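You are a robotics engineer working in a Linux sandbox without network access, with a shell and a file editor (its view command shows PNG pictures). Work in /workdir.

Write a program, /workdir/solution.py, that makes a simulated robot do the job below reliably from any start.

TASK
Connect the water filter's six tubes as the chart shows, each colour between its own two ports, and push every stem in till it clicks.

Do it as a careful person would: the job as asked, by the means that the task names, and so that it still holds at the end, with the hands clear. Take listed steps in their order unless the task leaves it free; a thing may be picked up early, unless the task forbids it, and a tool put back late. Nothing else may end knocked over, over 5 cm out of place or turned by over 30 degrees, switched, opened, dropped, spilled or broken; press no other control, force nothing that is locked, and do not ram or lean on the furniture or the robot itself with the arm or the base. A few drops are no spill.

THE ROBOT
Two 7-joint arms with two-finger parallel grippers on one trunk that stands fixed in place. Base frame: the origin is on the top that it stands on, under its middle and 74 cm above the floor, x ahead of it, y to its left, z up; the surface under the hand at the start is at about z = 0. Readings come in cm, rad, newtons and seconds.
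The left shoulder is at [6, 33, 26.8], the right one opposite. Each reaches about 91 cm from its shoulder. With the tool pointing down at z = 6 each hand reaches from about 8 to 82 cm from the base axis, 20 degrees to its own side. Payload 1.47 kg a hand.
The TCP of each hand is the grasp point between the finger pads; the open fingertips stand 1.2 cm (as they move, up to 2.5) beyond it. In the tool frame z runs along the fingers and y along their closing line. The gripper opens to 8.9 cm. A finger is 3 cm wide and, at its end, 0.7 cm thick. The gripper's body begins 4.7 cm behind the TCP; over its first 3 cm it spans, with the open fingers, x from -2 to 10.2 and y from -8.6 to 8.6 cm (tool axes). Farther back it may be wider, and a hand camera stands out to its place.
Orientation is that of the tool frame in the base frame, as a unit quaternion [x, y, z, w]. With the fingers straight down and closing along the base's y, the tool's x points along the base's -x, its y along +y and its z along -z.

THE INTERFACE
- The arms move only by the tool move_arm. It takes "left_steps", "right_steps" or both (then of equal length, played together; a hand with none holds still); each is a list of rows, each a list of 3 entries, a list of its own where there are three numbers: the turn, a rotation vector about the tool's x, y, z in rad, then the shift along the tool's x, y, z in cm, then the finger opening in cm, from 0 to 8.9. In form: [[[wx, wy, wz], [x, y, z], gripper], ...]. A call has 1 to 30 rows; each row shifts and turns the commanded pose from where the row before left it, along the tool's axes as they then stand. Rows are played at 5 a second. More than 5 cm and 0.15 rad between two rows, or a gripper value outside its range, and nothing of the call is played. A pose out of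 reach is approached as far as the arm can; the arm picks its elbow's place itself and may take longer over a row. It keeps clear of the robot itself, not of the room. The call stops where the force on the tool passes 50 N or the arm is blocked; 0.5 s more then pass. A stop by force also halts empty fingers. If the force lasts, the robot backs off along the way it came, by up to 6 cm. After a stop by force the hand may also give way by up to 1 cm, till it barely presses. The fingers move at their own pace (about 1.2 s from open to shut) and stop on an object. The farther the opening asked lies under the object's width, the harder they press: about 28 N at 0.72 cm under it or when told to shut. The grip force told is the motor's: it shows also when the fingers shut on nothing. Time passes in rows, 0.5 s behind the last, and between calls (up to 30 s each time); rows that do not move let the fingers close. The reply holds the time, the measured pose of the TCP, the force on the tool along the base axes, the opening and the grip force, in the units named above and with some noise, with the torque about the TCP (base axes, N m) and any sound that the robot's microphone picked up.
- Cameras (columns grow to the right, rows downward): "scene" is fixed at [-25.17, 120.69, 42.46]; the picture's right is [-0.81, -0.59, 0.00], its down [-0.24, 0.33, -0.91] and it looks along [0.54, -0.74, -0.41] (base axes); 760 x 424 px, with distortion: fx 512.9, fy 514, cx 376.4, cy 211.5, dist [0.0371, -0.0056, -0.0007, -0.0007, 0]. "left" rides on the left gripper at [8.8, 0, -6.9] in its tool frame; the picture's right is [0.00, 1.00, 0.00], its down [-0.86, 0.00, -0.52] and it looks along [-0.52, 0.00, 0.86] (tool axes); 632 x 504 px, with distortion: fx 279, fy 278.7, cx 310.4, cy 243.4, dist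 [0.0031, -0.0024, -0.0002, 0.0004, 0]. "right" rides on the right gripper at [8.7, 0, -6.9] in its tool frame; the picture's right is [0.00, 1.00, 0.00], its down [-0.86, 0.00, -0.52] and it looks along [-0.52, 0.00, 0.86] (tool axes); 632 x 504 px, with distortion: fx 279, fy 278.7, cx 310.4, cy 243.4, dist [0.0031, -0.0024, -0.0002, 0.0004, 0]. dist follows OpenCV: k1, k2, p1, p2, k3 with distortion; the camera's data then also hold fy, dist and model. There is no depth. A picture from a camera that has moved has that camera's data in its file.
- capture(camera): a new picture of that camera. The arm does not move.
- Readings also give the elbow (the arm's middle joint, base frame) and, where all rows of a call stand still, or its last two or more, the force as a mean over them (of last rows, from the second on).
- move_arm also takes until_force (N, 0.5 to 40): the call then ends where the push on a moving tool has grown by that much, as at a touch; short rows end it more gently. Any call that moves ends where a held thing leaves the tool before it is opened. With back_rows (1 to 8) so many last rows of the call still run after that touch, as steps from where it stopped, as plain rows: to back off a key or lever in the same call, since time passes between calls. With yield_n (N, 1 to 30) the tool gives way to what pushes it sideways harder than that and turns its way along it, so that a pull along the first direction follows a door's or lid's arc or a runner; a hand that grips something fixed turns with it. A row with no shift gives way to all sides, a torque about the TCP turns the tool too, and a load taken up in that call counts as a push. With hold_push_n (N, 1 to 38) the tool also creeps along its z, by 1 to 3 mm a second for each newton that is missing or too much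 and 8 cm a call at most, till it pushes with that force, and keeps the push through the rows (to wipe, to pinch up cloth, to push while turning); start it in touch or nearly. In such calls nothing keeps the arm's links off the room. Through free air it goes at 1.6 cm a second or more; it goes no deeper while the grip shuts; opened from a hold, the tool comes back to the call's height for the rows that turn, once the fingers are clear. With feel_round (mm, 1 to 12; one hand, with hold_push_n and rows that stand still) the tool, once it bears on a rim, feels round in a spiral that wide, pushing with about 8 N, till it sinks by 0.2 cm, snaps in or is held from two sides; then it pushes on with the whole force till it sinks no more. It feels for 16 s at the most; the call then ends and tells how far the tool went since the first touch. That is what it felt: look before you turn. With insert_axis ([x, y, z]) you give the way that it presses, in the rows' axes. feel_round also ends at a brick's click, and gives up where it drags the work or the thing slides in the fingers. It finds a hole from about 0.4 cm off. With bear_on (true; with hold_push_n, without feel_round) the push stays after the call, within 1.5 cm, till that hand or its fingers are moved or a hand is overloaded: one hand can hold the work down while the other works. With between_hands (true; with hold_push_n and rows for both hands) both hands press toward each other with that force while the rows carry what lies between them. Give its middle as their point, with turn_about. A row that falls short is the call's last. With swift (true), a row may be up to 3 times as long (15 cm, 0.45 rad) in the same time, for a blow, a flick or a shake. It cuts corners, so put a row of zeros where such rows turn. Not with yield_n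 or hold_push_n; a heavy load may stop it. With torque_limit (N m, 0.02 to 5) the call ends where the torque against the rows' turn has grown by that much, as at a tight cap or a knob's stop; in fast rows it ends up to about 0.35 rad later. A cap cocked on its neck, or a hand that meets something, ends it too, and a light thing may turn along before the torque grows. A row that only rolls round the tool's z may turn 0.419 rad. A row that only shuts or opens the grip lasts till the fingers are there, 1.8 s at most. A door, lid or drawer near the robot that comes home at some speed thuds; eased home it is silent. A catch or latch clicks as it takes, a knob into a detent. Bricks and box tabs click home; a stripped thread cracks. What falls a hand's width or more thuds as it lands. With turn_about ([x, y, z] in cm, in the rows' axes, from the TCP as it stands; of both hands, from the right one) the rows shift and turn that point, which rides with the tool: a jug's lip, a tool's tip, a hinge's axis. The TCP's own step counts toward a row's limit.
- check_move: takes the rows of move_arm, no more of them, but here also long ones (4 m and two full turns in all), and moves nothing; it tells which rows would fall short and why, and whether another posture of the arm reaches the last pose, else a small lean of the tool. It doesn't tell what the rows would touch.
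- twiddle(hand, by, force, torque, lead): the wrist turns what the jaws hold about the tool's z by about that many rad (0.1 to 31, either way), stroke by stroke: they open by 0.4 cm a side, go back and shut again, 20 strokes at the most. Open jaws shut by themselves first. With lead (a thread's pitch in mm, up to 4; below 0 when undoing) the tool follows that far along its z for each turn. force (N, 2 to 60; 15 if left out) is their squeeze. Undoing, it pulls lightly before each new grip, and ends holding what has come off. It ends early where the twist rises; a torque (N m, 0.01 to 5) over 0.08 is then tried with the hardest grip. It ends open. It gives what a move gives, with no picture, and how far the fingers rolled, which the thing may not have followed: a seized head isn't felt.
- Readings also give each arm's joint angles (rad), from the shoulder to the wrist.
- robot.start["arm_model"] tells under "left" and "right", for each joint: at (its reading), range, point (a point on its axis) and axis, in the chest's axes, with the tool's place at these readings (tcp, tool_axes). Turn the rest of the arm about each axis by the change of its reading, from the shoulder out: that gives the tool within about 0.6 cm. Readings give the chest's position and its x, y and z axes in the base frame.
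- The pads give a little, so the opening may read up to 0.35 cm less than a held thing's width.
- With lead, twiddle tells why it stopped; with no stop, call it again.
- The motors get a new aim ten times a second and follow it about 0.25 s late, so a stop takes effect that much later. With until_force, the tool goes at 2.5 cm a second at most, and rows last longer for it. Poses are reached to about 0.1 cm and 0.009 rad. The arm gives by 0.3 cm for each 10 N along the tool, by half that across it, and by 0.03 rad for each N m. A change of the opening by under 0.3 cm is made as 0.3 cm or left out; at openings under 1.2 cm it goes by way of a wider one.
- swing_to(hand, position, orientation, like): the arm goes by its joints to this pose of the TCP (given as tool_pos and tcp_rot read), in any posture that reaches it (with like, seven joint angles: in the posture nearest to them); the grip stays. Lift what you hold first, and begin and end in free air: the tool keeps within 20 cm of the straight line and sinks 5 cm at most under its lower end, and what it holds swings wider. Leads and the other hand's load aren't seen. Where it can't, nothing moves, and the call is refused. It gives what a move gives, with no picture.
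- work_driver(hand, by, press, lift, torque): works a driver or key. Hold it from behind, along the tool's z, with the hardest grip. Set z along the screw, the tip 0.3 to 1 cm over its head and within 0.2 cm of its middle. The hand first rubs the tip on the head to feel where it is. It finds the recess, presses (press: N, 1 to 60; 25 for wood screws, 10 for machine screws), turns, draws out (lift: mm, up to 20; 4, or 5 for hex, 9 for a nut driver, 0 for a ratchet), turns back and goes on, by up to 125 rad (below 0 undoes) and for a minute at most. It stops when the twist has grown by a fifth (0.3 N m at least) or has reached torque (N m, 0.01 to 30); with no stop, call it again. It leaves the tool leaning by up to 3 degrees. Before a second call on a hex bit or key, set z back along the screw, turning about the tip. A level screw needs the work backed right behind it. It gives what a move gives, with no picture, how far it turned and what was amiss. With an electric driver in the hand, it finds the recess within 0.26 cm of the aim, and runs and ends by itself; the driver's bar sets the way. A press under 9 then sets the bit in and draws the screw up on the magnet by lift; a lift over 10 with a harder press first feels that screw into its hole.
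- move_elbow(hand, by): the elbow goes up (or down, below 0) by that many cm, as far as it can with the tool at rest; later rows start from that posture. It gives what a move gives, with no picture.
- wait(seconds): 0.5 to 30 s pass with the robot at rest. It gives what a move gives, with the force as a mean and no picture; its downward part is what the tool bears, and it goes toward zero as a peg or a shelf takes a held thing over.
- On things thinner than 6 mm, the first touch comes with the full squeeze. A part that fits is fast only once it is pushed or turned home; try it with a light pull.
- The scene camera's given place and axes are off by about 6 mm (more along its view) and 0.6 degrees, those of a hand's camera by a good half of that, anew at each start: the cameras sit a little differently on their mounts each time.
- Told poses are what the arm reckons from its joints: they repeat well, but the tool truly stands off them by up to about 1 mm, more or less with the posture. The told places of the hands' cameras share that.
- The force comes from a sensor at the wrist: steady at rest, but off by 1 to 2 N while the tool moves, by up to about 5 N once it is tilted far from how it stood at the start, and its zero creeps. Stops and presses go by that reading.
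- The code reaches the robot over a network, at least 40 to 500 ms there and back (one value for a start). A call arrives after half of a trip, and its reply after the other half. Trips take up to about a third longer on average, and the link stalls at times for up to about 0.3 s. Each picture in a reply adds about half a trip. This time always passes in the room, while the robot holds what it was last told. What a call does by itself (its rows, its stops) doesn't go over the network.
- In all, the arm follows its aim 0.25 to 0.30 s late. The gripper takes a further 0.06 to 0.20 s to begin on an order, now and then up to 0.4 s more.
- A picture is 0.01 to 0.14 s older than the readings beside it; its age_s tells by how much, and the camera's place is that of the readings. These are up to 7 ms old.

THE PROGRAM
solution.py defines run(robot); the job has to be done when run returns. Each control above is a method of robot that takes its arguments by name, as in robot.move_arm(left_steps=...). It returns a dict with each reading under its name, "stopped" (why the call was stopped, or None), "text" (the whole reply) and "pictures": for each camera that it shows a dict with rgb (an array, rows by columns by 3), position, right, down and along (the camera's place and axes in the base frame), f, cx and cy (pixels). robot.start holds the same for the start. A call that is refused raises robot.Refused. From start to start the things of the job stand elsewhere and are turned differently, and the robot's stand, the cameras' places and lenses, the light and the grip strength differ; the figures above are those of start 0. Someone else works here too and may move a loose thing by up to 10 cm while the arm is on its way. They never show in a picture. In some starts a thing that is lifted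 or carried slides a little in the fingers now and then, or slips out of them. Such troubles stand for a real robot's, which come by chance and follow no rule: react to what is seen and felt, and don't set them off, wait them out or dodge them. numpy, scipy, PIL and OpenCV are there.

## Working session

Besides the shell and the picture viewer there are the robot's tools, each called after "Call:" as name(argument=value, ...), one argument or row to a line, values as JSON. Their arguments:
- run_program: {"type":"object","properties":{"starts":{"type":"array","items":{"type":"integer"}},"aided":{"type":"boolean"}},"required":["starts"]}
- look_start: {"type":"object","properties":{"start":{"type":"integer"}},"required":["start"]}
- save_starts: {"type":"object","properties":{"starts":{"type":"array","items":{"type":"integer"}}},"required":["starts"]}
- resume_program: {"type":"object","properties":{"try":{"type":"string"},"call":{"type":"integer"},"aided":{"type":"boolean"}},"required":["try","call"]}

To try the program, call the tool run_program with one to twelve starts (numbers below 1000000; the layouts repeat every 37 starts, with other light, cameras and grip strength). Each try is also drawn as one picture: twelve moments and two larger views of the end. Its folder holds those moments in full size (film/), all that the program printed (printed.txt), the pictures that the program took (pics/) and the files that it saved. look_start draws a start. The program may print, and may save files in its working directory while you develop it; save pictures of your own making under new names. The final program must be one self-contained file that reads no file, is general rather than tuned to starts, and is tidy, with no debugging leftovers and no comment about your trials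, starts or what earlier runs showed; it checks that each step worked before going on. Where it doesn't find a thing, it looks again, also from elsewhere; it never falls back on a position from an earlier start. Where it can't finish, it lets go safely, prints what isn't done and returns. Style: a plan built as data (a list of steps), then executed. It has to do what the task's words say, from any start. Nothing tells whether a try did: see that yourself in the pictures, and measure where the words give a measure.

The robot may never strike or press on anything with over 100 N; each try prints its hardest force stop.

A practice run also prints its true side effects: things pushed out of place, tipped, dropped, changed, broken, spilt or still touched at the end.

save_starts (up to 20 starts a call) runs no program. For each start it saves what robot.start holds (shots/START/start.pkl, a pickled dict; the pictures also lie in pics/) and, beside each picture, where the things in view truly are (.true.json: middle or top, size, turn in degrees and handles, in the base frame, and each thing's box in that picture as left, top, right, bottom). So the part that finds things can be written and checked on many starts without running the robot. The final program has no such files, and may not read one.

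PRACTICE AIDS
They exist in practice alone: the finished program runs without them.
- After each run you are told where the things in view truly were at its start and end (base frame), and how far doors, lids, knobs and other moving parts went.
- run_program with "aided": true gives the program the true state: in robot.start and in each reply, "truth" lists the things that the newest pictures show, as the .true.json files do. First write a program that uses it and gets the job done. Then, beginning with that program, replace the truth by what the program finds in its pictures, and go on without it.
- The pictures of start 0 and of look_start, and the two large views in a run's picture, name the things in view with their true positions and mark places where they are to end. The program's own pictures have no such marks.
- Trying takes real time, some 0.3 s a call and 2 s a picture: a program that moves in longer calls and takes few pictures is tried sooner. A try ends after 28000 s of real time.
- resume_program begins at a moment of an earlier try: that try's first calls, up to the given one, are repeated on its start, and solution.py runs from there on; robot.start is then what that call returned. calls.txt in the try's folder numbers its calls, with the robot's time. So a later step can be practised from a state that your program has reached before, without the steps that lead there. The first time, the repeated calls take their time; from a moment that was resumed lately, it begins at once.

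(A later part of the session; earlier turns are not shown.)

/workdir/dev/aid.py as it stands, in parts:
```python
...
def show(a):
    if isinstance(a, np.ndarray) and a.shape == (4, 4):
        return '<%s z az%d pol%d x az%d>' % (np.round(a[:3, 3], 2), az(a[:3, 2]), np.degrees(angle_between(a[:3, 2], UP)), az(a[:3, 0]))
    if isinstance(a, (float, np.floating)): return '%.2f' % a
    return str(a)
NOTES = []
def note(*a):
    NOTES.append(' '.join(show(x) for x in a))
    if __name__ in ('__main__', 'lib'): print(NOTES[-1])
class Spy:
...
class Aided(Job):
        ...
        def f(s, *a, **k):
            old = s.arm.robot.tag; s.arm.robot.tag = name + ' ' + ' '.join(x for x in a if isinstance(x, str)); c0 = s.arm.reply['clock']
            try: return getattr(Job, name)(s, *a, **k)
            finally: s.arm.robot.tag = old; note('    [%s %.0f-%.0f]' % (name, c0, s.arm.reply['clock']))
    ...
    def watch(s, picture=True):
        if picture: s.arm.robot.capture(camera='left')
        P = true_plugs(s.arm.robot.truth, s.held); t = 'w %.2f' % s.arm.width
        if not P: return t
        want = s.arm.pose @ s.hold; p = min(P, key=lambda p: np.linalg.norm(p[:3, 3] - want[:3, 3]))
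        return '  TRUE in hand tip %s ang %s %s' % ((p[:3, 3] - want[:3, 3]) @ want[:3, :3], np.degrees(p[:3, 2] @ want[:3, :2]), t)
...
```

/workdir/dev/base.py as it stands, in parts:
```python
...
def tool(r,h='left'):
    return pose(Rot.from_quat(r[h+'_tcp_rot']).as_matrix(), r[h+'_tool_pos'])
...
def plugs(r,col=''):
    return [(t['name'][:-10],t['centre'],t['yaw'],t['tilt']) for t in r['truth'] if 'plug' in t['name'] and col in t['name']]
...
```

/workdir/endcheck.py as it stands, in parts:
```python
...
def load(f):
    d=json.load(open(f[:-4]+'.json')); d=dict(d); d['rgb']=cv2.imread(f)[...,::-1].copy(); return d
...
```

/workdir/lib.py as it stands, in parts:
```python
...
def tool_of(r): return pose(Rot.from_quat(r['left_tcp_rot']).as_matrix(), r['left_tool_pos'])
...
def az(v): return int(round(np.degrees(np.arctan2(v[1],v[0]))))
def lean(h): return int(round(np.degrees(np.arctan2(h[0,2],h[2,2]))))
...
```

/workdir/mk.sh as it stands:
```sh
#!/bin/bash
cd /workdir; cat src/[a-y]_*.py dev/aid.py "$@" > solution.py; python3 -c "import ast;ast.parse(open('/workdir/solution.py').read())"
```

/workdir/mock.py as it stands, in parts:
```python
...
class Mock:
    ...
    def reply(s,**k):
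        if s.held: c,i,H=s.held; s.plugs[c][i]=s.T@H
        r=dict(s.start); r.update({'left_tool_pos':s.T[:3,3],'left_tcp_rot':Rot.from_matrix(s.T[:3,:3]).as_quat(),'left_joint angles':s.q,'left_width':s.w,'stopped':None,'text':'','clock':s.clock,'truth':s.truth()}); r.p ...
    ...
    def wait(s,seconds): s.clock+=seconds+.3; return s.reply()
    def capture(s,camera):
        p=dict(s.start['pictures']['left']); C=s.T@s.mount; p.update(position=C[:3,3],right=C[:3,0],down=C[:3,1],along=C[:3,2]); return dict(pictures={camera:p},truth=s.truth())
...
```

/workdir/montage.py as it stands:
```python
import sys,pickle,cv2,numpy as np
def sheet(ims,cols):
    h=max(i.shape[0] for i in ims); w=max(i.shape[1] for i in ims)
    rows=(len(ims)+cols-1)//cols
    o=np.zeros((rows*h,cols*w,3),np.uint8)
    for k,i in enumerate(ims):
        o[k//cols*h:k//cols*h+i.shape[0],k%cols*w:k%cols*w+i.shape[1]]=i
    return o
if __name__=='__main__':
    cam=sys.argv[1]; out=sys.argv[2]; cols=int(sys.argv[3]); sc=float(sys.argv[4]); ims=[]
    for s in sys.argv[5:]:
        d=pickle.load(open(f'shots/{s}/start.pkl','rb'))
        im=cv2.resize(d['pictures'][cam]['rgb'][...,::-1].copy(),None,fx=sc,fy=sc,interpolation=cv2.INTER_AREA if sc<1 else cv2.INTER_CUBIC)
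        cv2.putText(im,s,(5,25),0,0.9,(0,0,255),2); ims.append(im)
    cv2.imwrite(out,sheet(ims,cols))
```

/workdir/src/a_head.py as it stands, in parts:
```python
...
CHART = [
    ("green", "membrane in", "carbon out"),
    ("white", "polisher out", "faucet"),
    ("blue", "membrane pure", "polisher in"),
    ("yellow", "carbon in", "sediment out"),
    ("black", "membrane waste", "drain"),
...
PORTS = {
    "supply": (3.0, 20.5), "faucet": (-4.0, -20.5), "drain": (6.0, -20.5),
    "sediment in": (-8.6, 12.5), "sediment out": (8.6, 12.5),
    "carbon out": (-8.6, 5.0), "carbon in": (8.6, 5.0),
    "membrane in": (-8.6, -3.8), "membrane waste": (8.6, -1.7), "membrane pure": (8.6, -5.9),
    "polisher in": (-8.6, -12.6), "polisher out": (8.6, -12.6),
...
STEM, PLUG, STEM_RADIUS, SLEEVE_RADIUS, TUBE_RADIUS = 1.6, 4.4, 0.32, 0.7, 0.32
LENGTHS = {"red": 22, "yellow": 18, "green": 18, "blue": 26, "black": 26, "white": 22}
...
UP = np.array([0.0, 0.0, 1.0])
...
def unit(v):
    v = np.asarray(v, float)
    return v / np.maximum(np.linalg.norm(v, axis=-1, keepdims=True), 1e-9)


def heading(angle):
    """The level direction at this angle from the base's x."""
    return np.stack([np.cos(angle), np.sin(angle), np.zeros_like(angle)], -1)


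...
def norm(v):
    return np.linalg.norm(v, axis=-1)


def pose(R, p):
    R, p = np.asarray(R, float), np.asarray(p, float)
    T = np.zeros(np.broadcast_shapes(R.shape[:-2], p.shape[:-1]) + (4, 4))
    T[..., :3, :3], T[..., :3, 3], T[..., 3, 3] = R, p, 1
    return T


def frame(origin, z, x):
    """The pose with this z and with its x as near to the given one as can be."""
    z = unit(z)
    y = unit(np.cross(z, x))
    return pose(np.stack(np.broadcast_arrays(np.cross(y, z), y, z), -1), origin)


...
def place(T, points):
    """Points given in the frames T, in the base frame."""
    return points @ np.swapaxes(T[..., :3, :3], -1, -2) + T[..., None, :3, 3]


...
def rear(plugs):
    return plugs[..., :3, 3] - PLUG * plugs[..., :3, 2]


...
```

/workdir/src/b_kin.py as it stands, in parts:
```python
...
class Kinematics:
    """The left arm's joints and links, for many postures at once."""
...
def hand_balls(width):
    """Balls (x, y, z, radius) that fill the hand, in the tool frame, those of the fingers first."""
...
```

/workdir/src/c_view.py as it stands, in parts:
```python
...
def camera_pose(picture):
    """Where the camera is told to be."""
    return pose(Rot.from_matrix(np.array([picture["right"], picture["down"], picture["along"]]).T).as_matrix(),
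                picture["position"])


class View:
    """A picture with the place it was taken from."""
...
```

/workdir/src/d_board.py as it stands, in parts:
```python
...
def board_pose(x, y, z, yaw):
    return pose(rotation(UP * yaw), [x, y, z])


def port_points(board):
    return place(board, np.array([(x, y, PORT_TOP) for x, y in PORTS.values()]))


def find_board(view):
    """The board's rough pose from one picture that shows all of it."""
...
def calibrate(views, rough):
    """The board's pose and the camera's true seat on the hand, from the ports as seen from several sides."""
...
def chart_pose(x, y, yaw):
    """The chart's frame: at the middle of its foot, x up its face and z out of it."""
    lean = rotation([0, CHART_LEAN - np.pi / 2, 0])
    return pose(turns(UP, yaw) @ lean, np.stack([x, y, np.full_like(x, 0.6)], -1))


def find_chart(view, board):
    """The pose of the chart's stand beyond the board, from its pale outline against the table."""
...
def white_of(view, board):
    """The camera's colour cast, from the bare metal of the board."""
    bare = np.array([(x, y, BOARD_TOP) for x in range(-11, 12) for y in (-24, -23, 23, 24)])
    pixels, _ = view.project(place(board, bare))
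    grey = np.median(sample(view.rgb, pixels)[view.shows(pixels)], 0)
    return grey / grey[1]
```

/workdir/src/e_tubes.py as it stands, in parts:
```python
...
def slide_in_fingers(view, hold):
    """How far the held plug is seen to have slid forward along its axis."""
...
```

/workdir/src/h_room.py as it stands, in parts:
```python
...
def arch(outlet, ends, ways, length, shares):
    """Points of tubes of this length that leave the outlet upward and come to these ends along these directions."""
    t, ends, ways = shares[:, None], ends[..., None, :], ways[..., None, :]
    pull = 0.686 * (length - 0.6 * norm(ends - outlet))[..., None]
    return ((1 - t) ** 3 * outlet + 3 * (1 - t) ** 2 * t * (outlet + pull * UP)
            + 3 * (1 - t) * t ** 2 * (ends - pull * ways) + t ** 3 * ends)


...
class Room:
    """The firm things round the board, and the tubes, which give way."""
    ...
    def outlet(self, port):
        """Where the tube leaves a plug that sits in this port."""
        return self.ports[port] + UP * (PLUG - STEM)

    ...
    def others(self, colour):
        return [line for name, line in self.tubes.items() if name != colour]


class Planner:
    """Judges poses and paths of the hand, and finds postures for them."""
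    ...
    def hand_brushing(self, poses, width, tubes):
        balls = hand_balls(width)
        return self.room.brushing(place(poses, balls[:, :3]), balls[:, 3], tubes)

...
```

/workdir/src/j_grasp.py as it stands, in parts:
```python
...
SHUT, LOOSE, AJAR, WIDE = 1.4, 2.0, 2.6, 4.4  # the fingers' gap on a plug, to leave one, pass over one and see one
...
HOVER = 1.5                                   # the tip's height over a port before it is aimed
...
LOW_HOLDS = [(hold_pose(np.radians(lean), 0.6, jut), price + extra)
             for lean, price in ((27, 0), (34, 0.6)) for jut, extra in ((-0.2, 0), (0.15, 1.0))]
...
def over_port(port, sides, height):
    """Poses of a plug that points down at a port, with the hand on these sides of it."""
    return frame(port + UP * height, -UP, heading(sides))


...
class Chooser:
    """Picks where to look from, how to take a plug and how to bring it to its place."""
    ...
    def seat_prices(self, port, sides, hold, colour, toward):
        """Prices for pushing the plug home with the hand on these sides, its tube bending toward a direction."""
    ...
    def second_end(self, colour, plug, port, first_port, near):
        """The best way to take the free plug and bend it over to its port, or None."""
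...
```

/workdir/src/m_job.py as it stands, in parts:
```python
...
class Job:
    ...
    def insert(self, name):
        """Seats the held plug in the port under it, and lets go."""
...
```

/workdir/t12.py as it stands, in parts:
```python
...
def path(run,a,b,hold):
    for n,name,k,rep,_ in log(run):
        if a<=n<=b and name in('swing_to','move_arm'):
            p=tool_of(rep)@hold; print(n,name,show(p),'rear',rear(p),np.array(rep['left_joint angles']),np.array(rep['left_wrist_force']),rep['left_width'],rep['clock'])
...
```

View /workdir/v/a.png

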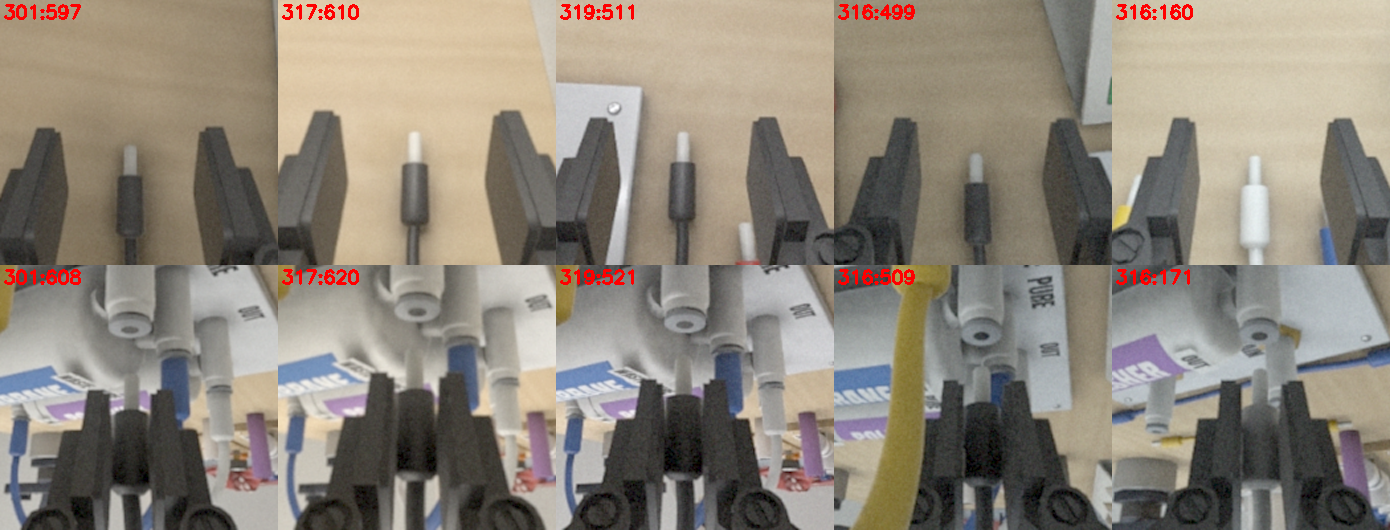

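```bash
cd /workdir; cp solution.py final_v1.py; sed -n 467,480p runs/027_start319/calls.txt | tr '\n' ';'; echo; sed -n 547,560p runs/026_start301/calls.txt | tr '\n' ';'; echo; sed -n 456,464p runs/027_start316/calls.txt | tr '\n' ';'
cat > solution.py <<'E'
import numpy as np
def run(robot):
    r = robot.start
    print(r['left_tool_pos'], r['left_tcp_rot'], r['left_wrist_force'], r['left_moment'], r['left_width'], r['stopped'])
    r = robot.wait(seconds=0.5); print(r['left_tool_pos'], r['left_mean force'], r['left_moment'])
    for cam in ('left', 'scene'):
        r = robot.capture(camera=cam)
        for t in r.get('truth') or []:
            if t['name'] in ('black stem plug', 'white stem plug'): print(cam, t['name'], t['centre'], t.get('tilt'), t.get('yaw'))
E
```

```text
467 885.4 s swing_to;468 886.8 s wait;469 887.1 s capture;470 888.7 s wait;471 890.6 s move_arm;472 894.1 s move_arm;473 895.5 s move_arm;474 899.3 s move_arm;475 900.8 s move_arm;476 904.2 s move_arm;477 905.7 s move_arm;478 909.1 s move_arm;479 910.5 s move_arm;480 914.2 s move_arm;
547 967.5 s swing_to;548 968.8 s wait;549 969.0 s capture;550 970.3 s wait;551 972.1 s move_arm;552 975.8 s move_arm;553 977.1 s move_arm;554 981.0 s move_arm;555 982.3 s move_arm;556 986.0 s move_arm;557 987.3 s move_arm;558 990.9 s move_arm;559 992.3 s move_arm;560 995.7 s move_arm;
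456 782.4 s swing_to;457 783.6 s wait;458 783.8 s capture;459 785.1 s wait;460 786.9 s move_arm;461 793.0 s move_arm;462 794.2 s wait;463 795.7 s move_arm;464 797.2 s move_arm;
```

Call:
resume_program(
  try="027_start319",
  call=472,
  aided=true,
)

```text
start 319: the program ran to its end; ended at 897 s after 3 calls; force stops 0; side effects: ro black a is still touched; ro yellow tube is still touched; picture: runs/028_start319/film.png
truly, at the start (base frame, cm): red tube middle [40.1, 80.3, 0.4]; red stem plug middle [27.5, 78.8, 0.7], turned 96.0 degrees; red stem plug middle [52.8, 81.7, 0.7], turned 96.0 degrees; yellow tube middle [37.8, 7.3, 0.5]; yellow stem plug middle [27.9, 11.4, 0.7], turned 68.0 degrees; yellow stem plug middle [47.7, 3.2, 0.7], turned 68.0 degrees; green tube middle [19.5, 82.5, 0.5]; green stem plug middle [9.5, 78.8, 0.7], turned 110.0 degrees; green stem plug middle [29.6, 86.2, 0.7], turned 110.0 degrees; blue tube middle [36.6, 19.9, 0.4]; blue stem plug middle [22.0, 18.2, 0.7], turned 96.0 degrees; blue stem plug middle [51.2, 21.5, 0.7], turned 96.0 degrees; black tube middle [38.0, 76.0, 0.4]; black stem plug middle [23.3, 75.5, 0.7], turned 92.0 degrees; black stem plug middle [52.7, 76.6, 0.7], turned 92.0 degrees; white tube middle [23.0, 15.9, 0.4]
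truly, at the end (base frame, cm): red tube middle [40.1, 80.3, 0.4]; red stem plug middle [27.5, 78.8, 0.7], turned 96.0 degrees; red stem plug middle [52.8, 81.7, 0.7], turned 96.0 degrees; yellow tube middle [40.1, 57.1, 12.6]; yellow stem plug middle [39.8, 53.0, 6.8], turned -171.0 degrees; yellow stem plug middle [39.8, 60.5, 6.8], turned -159.0 degrees; green tube middle [22.6, 48.6, 12.5]; green stem plug middle [22.6, 44.2, 6.8], turned 27.0 degrees; green stem plug middle [22.6, 53.0, 6.8], turned -6.0 degrees; blue tube middle [31.1, 38.8, 13.2]; blue stem plug middle [39.7, 42.1, 6.8], turned -35.0 degrees; blue stem plug middle [22.6, 35.4, 6.8], turned -21.0 degrees; black tube middle [35.8, 38.2, 15.9]; black stem plug middle [39.9, 46.4, 8.6], turned -34.0 degrees; black stem plug middle [29.8, 26.2, 13.5], turned -24.0 degrees; white tube middle [33.5, 31.3, 12.7]
[40.92, 48.2, 10.72] [0.83, 0.478, -0.251, 0.142] [1.4, 0.7, 4.2] [0.28, 0.08, -0.09] 1.4 stopped in row 13 (left hand): the force on the tool changed by as much as was asked; the commanded pose now lies on the row's line, as far along as the tool got
[40.9, 48.1, 10.75] [1.27, 0.52, 4.17] [0.29, 0.03, -0.07]
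left black stem plug [39.9, 46.4, 8.6] 1 -34.0
left black stem plug [29.8, 26.2, 13.5] 63 -24.0
scene black stem plug [39.9, 46.4, 8.6] 1 -34.0
scene black stem plug [29.8, 26.2, 13.5] 63 -24.0
```

```bash
cd /workdir; export OMP_NUM_THREADS=1 OPENBLAS_NUM_THREADS=1; cp final_v1.py solution.py; cat > t57.py <<'E'
from lib import *
st=pickle.load(open('shots/0/start.pkl','rb')); K=Kinematics(st)
def room_with(done,x=31.2):
    room=Room(board_pose(x,48,0,0),chart_pose(*np.array([x+15,47,0.])))
    for c,a,b in CHART:
        if c in done:
            room.filled|={a,b}; room.tubes[c]=arch(room.outlet(a),room.outlet(b),-UP,LENGTHS[c],np.linspace(0,1,50))
    return room
sides=np.radians(np.arange(0,360,15))
def table(done,colour,port,other,holds):
    room=room_with(done); pl=Planner(K,room); ch=Chooser(pl); print('--',colour,port,'after',done)
    for k,(hold,hp) in enumerate(holds):
        pr=ch.seat_prices(port,sides,hold,colour,room.ports[other]-room.ports[port])+hp
        tools=over_port(room.ports[port],sides,-STEM)@np.linalg.inv(hold)
        br=pl.hand_brushing(tools,SHUT,room.others(colour))
        print(k,' '.join('%d:%.1f/%.1f'%(np.degrees(sides[i])+.5,pr[i],br[i]) for i in np.argsort(pr)[:7]))
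if __name__=='__main__':
    T=pose(Rot.from_quat([0.83, 0.478, -0.251, 0.142]).as_matrix(),[40.9, 48.1, 10.75]); room=room_with(['green','white','blue','yellow'])
    print(T@LOW_HOLDS[2][0], lean(np.linalg.inv(np.eye(4))@pose(T[:3,:3].T@frame([0,0,0],-UP,[1,0,0])[:3,:3],[0,0,0])))
    B=hand_balls(SHUT); g=cKDTree(room.tubes['yellow']).query(place(T,B[:,:3]))[0]-B[:,3]-TUBE_RADIUS
    for i in np.argsort(g)[:4]: print(B[i],g[i])
    print(room.tubes['yellow'].mean(0),room.tubes['yellow'][:,2].max())
    table(['green','white','blue','yellow'],'black','membrane waste','drain',LOW_HOLDS)
    table(['green','white','blue'],'black','membrane waste','drain',LOW_HOLDS)
    table(['green','white','blue'],'yellow','carbon in','sediment out',LOW_HOLDS)
    table(['green','white','blue','black'],'yellow','carbon in','sediment out',LOW_HOLDS)
    table(['green','white','blue','black'],'yellow','sediment out','carbon in',LOW_HOLDS)
    table(['green'],'white','polisher out','faucet',LOW_HOLDS)
    table(['green','white'],'blue','membrane pure','polisher in',LOW_HOLDS)
    table(['green','white','blue','black','yellow'],'red','sediment in','supply',LOW_HOLDS)
E
python3 t57.py
```

```text
[[ 0.5   0.86  0.   39.88]
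 [ 0.86 -0.5   0.01 46.38]
 [ 0.01 -0.   -1.    6.42]
 [ 0.    0.    0.    1.  ]] 34
[ 1.5 -4.1 -5.8  1.2] -1.0483969561854614
[ 0.  -2.6 -7.8  3. ] -0.384503119209232
[  0.   -1.9 -10.5   3.5] 0.9427815889973019
[ 0.   -5.22 -4.91  1.1 ] 0.9787671294550477
[39.8  56.75 13.59] 15.992857142857144
-- black membrane waste after ['green', 'white', 'blue', 'yellow']
0 75:1.6/1.3 60:2.0/1.6 105:3.4/1.3 90:4.0/3.0 45:inf/1.1 30:inf/1.0 15:inf/0.0
1 75:2.4/1.1 105:2.4/1.1 60:2.9/1.5 120:4.2/1.5 90:4.6/3.0 45:inf/1.0 15:inf/0.0
2 60:3.4/2.3 75:3.5/2.4 105:4.1/2.4 0:inf/0.0 45:inf/1.8 30:inf/0.6 15:inf/0.0
3 60:4.2/2.2 75:4.3/2.2 105:4.3/2.2 120:5.3/2.2 45:inf/1.8 30:inf/0.6 15:inf/0.0
-- black membrane waste after ['green', 'white', 'blue']
0 75:0.0/0.0 60:0.0/0.0 90:0.4/0.0 105:1.7/0.0 45:inf/0.0 30:inf/0.0 15:inf/0.0
1 75:1.0/0.0 90:1.0/0.0 60:1.0/0.0 105:1.1/0.0 120:2.4/0.0 45:inf/0.0 15:inf/0.0
2 75:0.6/0.0 90:0.6/0.0 60:0.6/0.0 105:1.3/0.0 45:inf/0.0 30:inf/0.0 15:inf/0.0
3 75:1.6/0.0 90:1.6/0.0 60:1.6/0.0 105:1.6/0.0 120:2.7/0.0 45:inf/0.0 15:inf/0.0
-- yellow carbon in after ['green', 'white', 'blue']
0 285:0.0/0.0 300:0.1/0.0 270:0.5/0.3 60:5.4/0.0 75:6.6/0.0 90:7.1/0.0 45:inf/0.0
1 285:1.0/0.0 300:1.1/0.0 270:1.4/0.3 255:3.6/1.8 180:4.6/0.2 240:5.7/0.0 60:6.4/0.0
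2 285:0.6/0.0 300:0.7/0.0 60:6.0/0.0 75:7.2/0.0 90:7.8/0.0 30:inf/0.0 45:inf/0.0
3 285:1.6/0.0 300:1.7/0.0 255:3.3/1.1 270:3.8/0.2 240:5.7/0.0 60:7.0/0.0 75:8.2/0.0
-- yellow carbon in after ['green', 'white', 'blue', 'black']
0 285:0.7/0.6 300:1.6/1.2 270:2.3/1.0 60:5.4/0.0 75:6.6/0.0 90:7.1/0.0 45:inf/0.0
1 285:1.5/0.4 300:2.4/1.1 270:3.5/1.3 255:4.3/2.1 180:4.6/0.2 240:6.0/0.9 60:6.4/0.0
2 285:2.6/1.7 300:3.2/2.1 60:6.0/0.0 75:7.2/0.0 90:7.8/0.0 30:inf/0.0 45:inf/0.0
3 285:3.3/1.4 300:4.0/1.9 270:4.5/1.3 255:4.8/2.4 240:6.9/1.7 60:7.0/0.0 75:8.2/0.0
-- yellow sediment out after ['green', 'white', 'blue', 'black']
0 75:0.0/0.0 60:0.1/0.0 90:0.1/0.0 45:0.9/0.0 300:5.4/0.0 285:6.6/0.0 270:10.1/2.5
1 90:1.0/0.0 75:1.0/0.0 60:1.1/0.0 105:1.1/0.0 45:1.2/0.0 120:3.0/0.0 180:3.3/0.0
2 75:0.6/0.0 60:0.7/0.0 90:0.8/0.0 300:6.0/0.0 285:7.2/0.0 30:inf/0.0 45:inf/0.0
3 90:1.6/0.0 75:1.6/0.0 60:1.7/0.0 105:2.0/0.0 180:3.8/0.0 120:3.9/0.0 300:7.0/0.0
-- white polisher out after ['green']
0 60:0.1/0.0 75:0.1/0.0 90:0.3/0.0 300:0.5/0.0 285:1.2/0.0 270:2.5/0.0 45:inf/0.0
1 60:1.1/0.0 75:1.1/0.0 90:1.2/0.0 105:1.5/0.0 300:1.5/0.0 285:2.2/0.0 120:3.4/0.0
2 60:0.7/0.0 75:0.7/0.0 90:1.0/0.0 300:1.1/0.0 285:1.8/0.0 270:3.2/0.0 45:inf/0.0
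3 60:1.7/0.0 75:1.7/0.0 90:1.8/0.0 300:2.1/0.0 105:2.3/0.0 285:2.8/0.0 270:4.1/0.0
-- blue membrane pure after ['green', 'white']
0 60:0.8/0.0 285:2.2/1.3 300:2.4/1.6 75:2.7/0.0 270:3.1/1.0 255:5.4/0.7 0:inf/0.0
1 60:1.1/0.0 75:1.8/0.0 285:2.9/1.0 300:3.1/1.4 270:3.4/0.8 255:4.5/0.5 240:9.7/1.5
2 60:0.7/0.0 300:2.9/1.5 75:3.3/0.0 285:3.7/2.1 270:4.5/2.1 255:6.0/1.5 0:inf/0.0
3 60:1.7/0.0 75:2.5/0.0 300:3.7/1.4 285:4.4/1.8 270:5.3/1.9 255:6.1/1.3 240:9.4/1.9
-- red sediment in after ['green', 'white', 'blue', 'black', 'yellow']
0 195:0.0/0.0 180:0.1/0.0 165:0.2/0.0 150:0.3/0.0 135:0.4/0.0 120:0.6/0.0 255:0.6/0.4
1 195:1.0/0.0 180:1.1/0.0 165:1.2/0.0 150:1.3/0.0 255:1.4/0.2 135:1.4/0.0 225:1.5/0.4
2 195:0.6/0.0 180:0.7/0.0 165:0.8/0.0 150:0.9/0.0 135:1.0/0.0 120:1.2/0.0 210:1.3/0.2
3 195:1.6/0.0 180:1.7/0.0 165:1.8/0.0 150:1.9/0.0 135:2.0/0.0 120:2.2/0.0 210:2.2/0.1
```

```bash
cd /workdir; export OMP_NUM_THREADS=1 OPENBLAS_NUM_THREADS=1; cat > t58.py <<'E'
from t57 import *
near=np.array([-0.5,-0.2,0,1.9,0,1.5,0.])
def second(done,colour,first,port,x,plug=None):
    room=room_with(done,x); room.filled.add(first); pl=Planner(K,room); ch=Chooser(pl)
    o=room.outlet(first); L=LENGTHS[colour]
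    if plug is None: p=frame(o+UP*(L+PLUG)+[0.5,0.5,-0.1],unit([0.05,0.05,1]),[1,0,0])
    else:
        away=heading(np.radians(plug)); d=unit(0.8*away-0.6*UP); p=frame(o+away*(L-2)+UP*(26-L+.5+3),d,UP)
    room.tubes[colour]=np.r_[arch(o,rear(p),p[:3,2],L,np.linspace(0,1,40)),np.linspace(rear(p),p[:3,3],5)]
    w=ch.second_end(colour,p,port,first,near)
    if w is None: print(done[-1],colour,first,x,plug,None); return
    tools=w.plugs@np.linalg.inv(w.hold); br=pl.hand_brushing(tools,SHUT,room.others(colour))
    print('after',done[-1],colour,first,x,plug,'price %.1f lean %d side %d brush end %.1f max %.1f'%(w.price,lean(w.hold),az(w.plugs[-1][:3,0]),br[-1],br.max()))
import lib; lib.note=lambda *a:None
for x in (31.2,36.2):
    second(['green','white','blue'],'yellow','carbon in','sediment out',x)
    second(['green','white','blue','black'],'yellow','carbon in','sediment out',x)
    second(['green','white','blue','black'],'yellow','sediment out','carbon in',x)
    for b in (-120,-105,-90):
        second(['green','white','blue','yellow'],'black','membrane waste','drain',x,b)
        second(['green','white','blue'],'black','membrane waste','drain',x,b)
E
python3 t58.py; grep -h "^first black\|^second yellow" runs/018_*/notes.txt runs/020_*/notes.txt | awk '{print $1,$2,$3,$4,$5,$6}' | sort | awk 'NR%3==0' | head -20
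```

```text
after blue yellow carbon in 31.2 None price 2.0 lean -75 side 105 brush end 0.0 max 0.0
after black yellow carbon in 31.2 None price 2.2 lean -75 side 105 brush end 0.0 max 0.0
after black yellow sediment out 31.2 None price 3.6 lean -62 side 165 brush end 0.0 max 0.0
after yellow black membrane waste 31.2 -120 price 1.6 lean 32 side -90 brush end 0.0 max 0.7
after blue black membrane waste 31.2 -120 price 1.6 lean 32 side -90 brush end 0.0 max 0.7
after yellow black membrane waste 31.2 -105 price 0.7 lean 32 side -75 brush end 0.0 max 0.0
after blue black membrane waste 31.2 -105 price 0.7 lean 32 side -75 brush end 0.0 max 0.0
after yellow black membrane waste 31.2 -90 price 0.7 lean 32 side -75 brush end 0.0 max 0.0
after blue black membrane waste 31.2 -90 price 0.7 lean 32 side -75 brush end 0.0 max 0.0
after blue yellow carbon in 36.2 None price 2.1 lean -75 side 105 brush end 0.0 max 0.0
after black yellow carbon in 36.2 None price 2.2 lean -75 side 105 brush end 0.0 max 0.0
after black yellow sediment out 36.2 None price 3.4 lean -62 side 165 brush end 0.0 max 0.0
after yellow black membrane waste 36.2 -120 price 1.4 lean 45 side -90 brush end 0.0 max 0.6
after blue black membrane waste 36.2 -120 price 1.4 lean 45 side -90 brush end 0.0 max 0.6
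after yellow black membrane waste 36.2 -105 price 0.7 lean 32 side -75 brush end 0.0 max 0.0
after blue black membrane waste 36.2 -105 price 0.7 lean 32 side -75 brush end 0.0 max 0.0
after yellow black membrane waste 36.2 -90 price 0.7 lean 32 side -75 brush end 0.0 max 0.0
after blue black membrane waste 36.2 -90 price 0.7 lean 32 side -75 brush end 0.0 max 0.0
first black membrane waste 0.57 1.74
first black membrane waste 0.65 1.96
first black membrane waste 0.74 2.04
first black membrane waste 0.79 1.96
first black membrane waste 0.84 2.05
first black membrane waste 0.93 2.07
first black membrane waste 1.17 2.05
first black membrane waste 1.59 2.05
first black membrane waste 3.97 3.25
second yellow sediment out 2.01 <[-3.43
second yellow sediment out 2.26 <[-3.43
second yellow sediment out 2.31 <[-3.43
second yellow sediment out 2.34 <[-3.43
second yellow sediment out 2.37 <[-3.43
second yellow sediment out 2.70 <[-3.43
second yellow sediment out 3.00 <[-3.43
second yellow sediment out 3.62 <[-3.43
```

Call:
save_starts(
  starts=[313,319,312],
)

```text
shots/313: start.pkl, pics/000_scene.true.json, pics/000_right.true.json, pics/000_left.true.json
shots/319: start.pkl, pics/000_scene.true.json, pics/000_right.true.json, pics/000_left.true.json
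shots/312: start.pkl, pics/000_scene.true.json, pics/000_right.true.json, pics/000_left.true.json
```

```bash
cd /workdir; export OMP_NUM_THREADS=1 OPENBLAS_NUM_THREADS=1; cat > mkstate.py <<'E'
from lib import *
import json
def load(f):
    d=dict(json.load(open(f[:-4]+'.json'))); d['rgb']=cv2.imread(f)[...,::-1].copy(); return d
def files(run): return sorted(glob.glob(f'/workdir/runs/{run}/pics/*_left.png'),key=lambda f:int(os.path.basename(f).split('_')[0]))[1:]
def rebuild(run):
    s=int(run.split('start')[1]); st=pickle.load(open(f'/workdir/shots/{s}/start.pkl','rb'))
    mount=np.linalg.inv(tool_of(st))@camera_pose(st['pictures']['left']); fs=files(run)
    v=View(load(fs[0]),0,mount,np.eye(4),1); rough=find_board(v); w=white_of(v,board_pose(*rough))
    V=[View(load(f),0,mount,np.eye(4),w) for f in fs[1:8]]; board,corr=calibrate(V,rough); chart=find_chart(V[0],board)
    return st,mount,w,board,corr,chart
if __name__=='__main__':
    st,mount,w,board,corr,chart=rebuild(sys.argv[1]); print(board[:3,3],az(board[:3,0]),corr[:3,3]); print(dict(zip(PORTS,port_points(board)))['polisher out'])
    pickle.dump((st,w,board,corr,chart),open(f'/workdir/dev/{sys.argv[1]}.pkl','wb'))
    if len(sys.argv)>2:
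        v=View(load(f'/workdir/runs/{sys.argv[1]}/pics/{sys.argv[2]}_left.png'),1.4,mount,corr,w)
        for h,_ in LOW_HOLDS: print(show(v.tool@h),slide_in_fingers(v,h))
E
cat > dev/resume.py <<'E'
def resumed(robot, name):
    st, w, board, corr, chart = pickle.load(open(f'/workdir/dev/{name}.pkl', 'rb'))
    spy = Spy(robot); now = spy.start; spy.start = st
    job = Aided(spy); arm = job.arm; arm.reply = now; arm.aim = arm.pose; arm.white, arm.correction = w, corr
    arm.opening = 0.0 if arm.width < 1.5 else float(arm.width)
    job.room = Room(board, chart); job.planner = Planner(arm.kinematics, job.room); job.chooser = Chooser(job.planner); job.surveyed = True
    return job
def fill(job, *colours):
    for c, a, b in CHART:
        if c in colours:
            job.room.filled |= {a, b}; job.room.tubes[c] = arch(job.room.outlet(a), job.room.outlet(b), -UP, LENGTHS[c], np.linspace(0, 1, 50))
def finish(job):
    pickle.dump(job.arm.robot.log, open('log.pkl', 'wb')); open('notes.txt', 'w').write('\n'.join(NOTES) + '\n')
E
```

```text
(no output)
```

```bash
cd /workdir; export OMP_NUM_THREADS=1 OPENBLAS_NUM_THREADS=1; python3 mkstate.py 027_start313 176
cat > dev/r8.py <<'E'
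def run(robot):
    job = resumed(robot, '027_start313'); fill(job, 'green'); arm = job.arm; port = job.room.ports['polisher out']
    job.held = 'white'; job.hold = min((h for h, _ in LOW_HOLDS), key=lambda h: norm((arm.pose @ h)[:3, 3] - port - UP * HOVER))
    print(show(arm.pose @ job.hold), port, job.watch(), arm.force, arm.reply['left_moment'])
    g = arm.glide
    def glide(*a, **k):
        r = g(*a, **k); note('      ', (arm.pose @ job.hold)[:3, 3] - port, arm.force, arm.reply['left_moment'], arm.width); return r
    arm.glide = glide
    try: job.insert('polisher out')
    except Trouble as e: print(e)
    except Exception: pass
    finish(job)
E
./mk.sh dev/resume.py dev/r8.py
```

```text
board 9.58
chart 30.95 [46.19 48.07  0.03]
[31.19 48.08  0.14] 0 [-0.19  0.3  -0.44]
[39.78 35.48  6.39]
<[39.6  35.26  8.13] z az-122 pol172 x az60> 0.10000000000000142
<[39.58 35.22  7.78] z az-122 pol172 x az60> -0.19999999999999885
<[39.77 35.55  7.86] z az178 pol179 x az60> -0.1499999999999988
<[39.77 35.55  7.51] z az178 pol179 x az60> -0.04999999999999871
```

Call:
resume_program(
  try="027_start313",
  call=146,
  aided=true,
)

```text
start 313: the program ran to its end; ended at 387 s after 70 calls; force stops 0; side effects: none; picture: runs/030_start313/film.png
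truly, at the start (base frame, cm): red tube middle [24.0, 84.5, 0.6]; red stem plug middle [11.5, 81.8, 0.7], turned 102.0 degrees; red stem plug middle [36.3, 87.2, 1.4], turned 101.0 degrees; yellow tube middle [35.8, 8.0, 0.5]; yellow stem plug middle [25.3, 9.7, 0.7], turned 81.0 degrees; yellow stem plug middle [46.4, 6.3, 0.7], turned 81.0 degrees; green tube middle [33.0, 87.4, 0.5]; green stem plug middle [22.5, 89.7, 0.7], turned 78.0 degrees; green stem plug middle [43.5, 85.3, 0.7], turned 78.0 degrees; blue tube middle [28.1, 17.7, 0.8]; blue stem plug middle [13.7, 20.3, 0.7], turned 82.0 degrees; blue stem plug middle [42.4, 14.1, 0.7], turned 73.0 degrees; black tube middle [31.4, 79.0, 0.4]; black stem plug middle [16.8, 77.6, 0.7], turned 96.0 degrees; black stem plug middle [46.1, 80.3, 0.7], turned 95.0 degrees; white tube middle [38.9, 18.2, 0.4]
truly, at the end (base frame, cm): red tube middle [24.0, 83.6, 0.5]; red stem plug middle [11.4, 81.7, 0.7], turned 99.0 degrees; red stem plug middle [36.6, 85.2, 0.7], turned 97.0 degrees; yellow tube middle [35.8, 8.0, 0.5]; yellow stem plug middle [25.3, 9.7, 0.7], turned 81.0 degrees; yellow stem plug middle [46.4, 6.3, 0.7], turned 81.0 degrees; green tube middle [22.7, 48.6, 12.5]; green stem plug middle [22.6, 53.0, 6.8], turned 162.0 degrees; green stem plug middle [22.6, 44.2, 6.8], turned -141.0 degrees; blue tube middle [30.0, 15.8, 0.6]; blue stem plug middle [15.6, 18.4, 0.8], turned -104.0 degrees; blue stem plug middle [44.5, 13.2, 0.7], turned -100.0 degrees; black tube middle [31.4, 79.0, 0.4]; black stem plug middle [16.8, 77.6, 0.7], turned 96.0 degrees; black stem plug middle [46.1, 80.3, 0.7], turned 95.0 degrees; white tube middle [39.3, 32.8, 1.9]
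<[39.77 35.4   7.84] z az-159 pol179 x az60> [39.78 35.48  6.39] w 1.37 [-0.24 -0.48 -0.14] [0.07, -0.02, 0.0]
the stem did not click
```

```bash
cd /workdir; grep -v "^       " runs/030_start313/notes.txt | cut -c1-150 | head -60; grep "^       " runs/030_start313/notes.txt | sed -n '1,4p;48,70p' | cut -c1-120
```

```text
  held -0.15 w 1.37
  probe [0. 0. 0.] -> [ 0.01  0.09 -0.07] [-0.2  0.   0.8]
  probe [ 0.   -0.04 -0.01] -> [ 0.01 -0.02 -0.07] [-0.5 -0.2  0.6]
  probe [-0.08 -0.04 -0.02] -> [-0.01 -0.02 -0.07] [-0.7 -0.1  0.5]
  probe [ 0.12  0.04 -0.01] -> [ 0.08  0.05 -0.08] [-0.1 -0.4  0.6]
  probe [-0.08 -0.16 -0.05] -> [-0.08 -0.15 -0.06] [-1.1  0.1  0.4]
  probe [ 0.12  0.2  -0.05] -> [ 0.13  0.19 -0.1 ] [-0.7  0.   0.6]
  probe [ 0.    0.24 -0.05] -> [-0.01  0.28 -0.07] [-0.5 -0.4  0.4]
  probe [ 0.2   0.08 -0.05] -> [ 0.2   0.16 -0.08] [-0.5 -0.1  0.8]
  probe [-0.16  0.04 -0.06] -> [-0.15 -0.02 -0.06] [-0.4 -0.4  0.5]
  probe [ 0.2   0.   -0.05] -> [ 0.24  0.08 -0.06] [-0.7  0.   0.4]
  probe [ 0.12 -0.12 -0.05] -> [ 0.08 -0.13 -0.08] [-0.7 -0.5  0.6]
  probe [ 0.16  0.32 -0.05] -> [ 0.22  0.31 -0.12] [-0.4 -0.2  0.3]
  probe [ 0.12  0.32 -0.05] -> [ 0.1   0.41 -0.1 ] [-0.5 -0.2  0.2]
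  probe [ 0.12  0.28 -0.05] -> [ 0.14  0.26 -0.08] [-0.4 -0.4  0.5]
  probe [-0.2  -0.28 -0.09] -> [-0.17 -0.31 -0.09] [-0.6 -0.5  0.4]
  probe [-0.28 -0.16 -0.09] -> [-0.28 -0.13 -0.08] [-0.6 -0.3  0.7]
  probe [ 0.   -0.32 -0.08] -> [ 0.02 -0.29 -0.1 ] [-0.1 -0.7  0.4]
  probe [-0.16  0.16 -0.1 ] -> [-0.23  0.18 -0.12] [-0.4 -0.5  0.2]
  probe [ 0.36  0.36 -0.1 ] -> [ 0.39  0.37 -0.14] [-0.5 -0.4  0.7]
  probe [ 0.28  0.48 -0.1 ] -> [ 0.35  0.43 -0.13] [-0.4 -0.1  0.5]
  probe [ 0.36  0.24 -0.1 ] -> [ 0.29  0.29 -0.12] [-0.4 -0.3  0.1]
  probe [ 0.24 -0.12 -0.1 ] -> [ 0.28 -0.1  -0.1 ] [-0.5 -0.3  0.5]
  probe [-0.04 -0.44 -0.1 ] -> [-0.04 -0.42 -1.07] [-0.3 -0.5 -0.5]
  push 1.21 [ 0.03  0.14 -0.25]  1.32
  push 1.45 [-0.13 -0.19 -0.11]  1.32
  push 1.56 [-2.04 -0.19  5.97]  1.32
  push 1.56 [-3.36 -0.29 10.97]  1.32
  push 1.56 [-2.93  0.14 12.89]  1.32
  push 1.55 [-1.41  0.59 12.26]  1.32
  push 1.59 [-1.89  1.14 16.59]  1.29
  push 1.71 [-1.73  1.92 18.47]  1.23
  push 1.71 [-0.76  1.59 18.26]  1.23
STOPPED 61 move_arm stopped in row 4 (left hand): the held thing left the tool; the commanded pose is now the measured one
  push 2.20 [-1.34  2.5  13.86]  0.00
  tilt -0.11 [-0.27 -0.35 -0.08]
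  push 0.87 [-0.34 -0.32  0.13]  0.00
  tilt 0.22 [-0.22  0.08  0.08]
  push 0.89 [-0.42  0.09  0.12]  0.00
    [insert 249-387]
       [0.02 0.05 0.41] [-0.4 -0.5  0. ] [0.09, -0.05, 0.0] 1.37
       [ 0.01  0.09 -0.07] [-0.2  0.   0.8] [0.05, 0.04, -0.03] 1.37
       [ 0.04 -0.03  0.33] [-0.2 -0.2  0. ] [0.05, -0.03, 0.0] 1.37
       [ 0.01 -0.02 -0.07] [-0.5 -0.2  0.6] [0.05, 0.02, -0.03] 1.37
       [-0.07 -0.44 -1.55] [-0.37 -0.64 -0.27] [0.04, -0.01, 0.0] 1.32
       [-0.04 -0.46 -1.66] [-2.28 -0.64  5.81] [-0.1, 0.08, -0.01] 1.32
       [-0.04 -0.47 -1.66] [-3.6  -0.74 10.81] [-0.2, 0.17, -0.05] 1.32
       [-0.02 -0.46 -1.66] [-3.17 -0.31 12.73] [-0.24, 0.18, -0.04] 1.32
       [-0.03 -0.46 -1.65] [-1.65  0.14 12.1 ] [-0.19, 0.14, -0.01] 1.32
       [-0.01 -0.45 -1.69] [-2.13  0.69 16.43] [-0.3, 0.19, -0.03] 1.29
       [ 0.04 -0.39 -1.81] [-1.97  1.47 18.31] [-0.33, 0.2, -0.02] 1.23
       [ 0.03 -0.4  -1.81] [-1.    1.14 18.1 ] [-0.34, 0.17, 0.01] 1.23
       [-0.08 -0.28 -2.3 ] [-1.58  2.05 13.7 ] [0.11, -0.1, 0.02] 0.00
       [-0.02 -0.24 -2.  ] [-0.49 -0.63  0.01] [0.07, -0.09, 0.03] 0.00
       [-0.02 -0.26 -0.82] [-0.6 -0.6  0. ] [0.07, -0.08, 0.03] 0.00
       [-0.09 -0.31 -0.74] [-0.51 -0.8  -0.24] [0.05, -0.07, 0.02] 0.00
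       [-0.07 -0.31 -0.97] [-0.58 -0.77 -0.03] [0.09, -0.08, 0.01] 0.00
       [-0.07 -0.31 -0.97] [-0.64 -0.8  -0.03] [0.07, -0.09, 0.03] 0.00
       [-0.08 -0.3  -0.75] [-0.8 -0.7 -0.2] [0.05, -0.09, 0.04] 0.00
       [-0.   -0.11 -0.87] [-0.46 -0.37 -0.08] [0.04, -0.04, 0.01] 0.00
       [-0.   -0.14 -0.99] [-0.66 -0.36 -0.04] [0.03, -0.13, 0.05] 0.00
       [-0.   -0.14 -0.99] [-0.66 -0.38 -0.07] [0.03, -0.09, 0.03] 0.00
```

```bash
cd /workdir; cat > t59.py <<'E'
import glob,re,numpy as np
from collections import Counter
ins=[]
for f in sorted(glob.glob('runs/01[678]_*/notes.txt')+glob.glob('runs/02[025]_*/notes.txt')):
    cur=None; step=''
    for l in open(f):
        if l.startswith('=='): step=' '.join(l.split()[2:4])
        if l.startswith('  width'): w0=float(l.split()[1])
        if l.startswith('  probe'):
            if cur is None: cur=dict(f=f[5:17],step=step,probes=0,push=[],w0=w0,snap=False,tips=[])
            cur['probes']+=1; cur['tips'].append([float(x) for x in re.findall(r'-?\d+\.\d*',l.split('->')[1])[:3]]); cur['push']=[]
        if l.startswith('  push') and cur:
            v=[float(x) for x in re.findall(r'-?\d+\.\d*(?:e-?\+?\d+)?',l)]; cur['push'].append((v[0],v[3],v[-1])); cur['snap']|='snap' in l
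        if l.startswith('    [insert') and cur: ins.append(cur); cur=None
ok=[i for i in ins if i['snap']]; print(len(ins),len(ok),sorted(Counter(i['probes'] for i in ok).items()))
for i in ins:
    if not i['snap'] or i['probes']>8: print(i['f'],i['step'],i['snap'],i['probes'],i['w0'],i['tips'][-1],i['push'][-3:])
print('w0',sorted(Counter(i['w0'] for i in ok).items()))
print('drop',sorted(Counter(round(i['push'][0][2]-min(p[2] for p in i['push']),2) for i in ok).items()))
print('min w',sorted(Counter(round(min(p[2] for p in i['push']),2) for i in ok).items()))
free=[max([p[0] for p in i['push'][:-1] if p[1]<3]+[0]) for i in ok]; print('deepest free',np.percentile(free,[50,90,99,100]),np.sort(free)[-8:])
print('snap depth',np.percentile([i['push'][-1][0] for i in ok],[0,1,50,99,100]))
E
python3 t59.py
```

```text
Traceback (most recent call last):
  File "/workdir/t59.py", line 10, in <module>
    if cur is None: cur=dict(f=f[5:17],step=step,probes=0,push=[],w0=w0,snap=False,tips=[])
                                                                     ^^
NameError: name 'w0' is not defined
```

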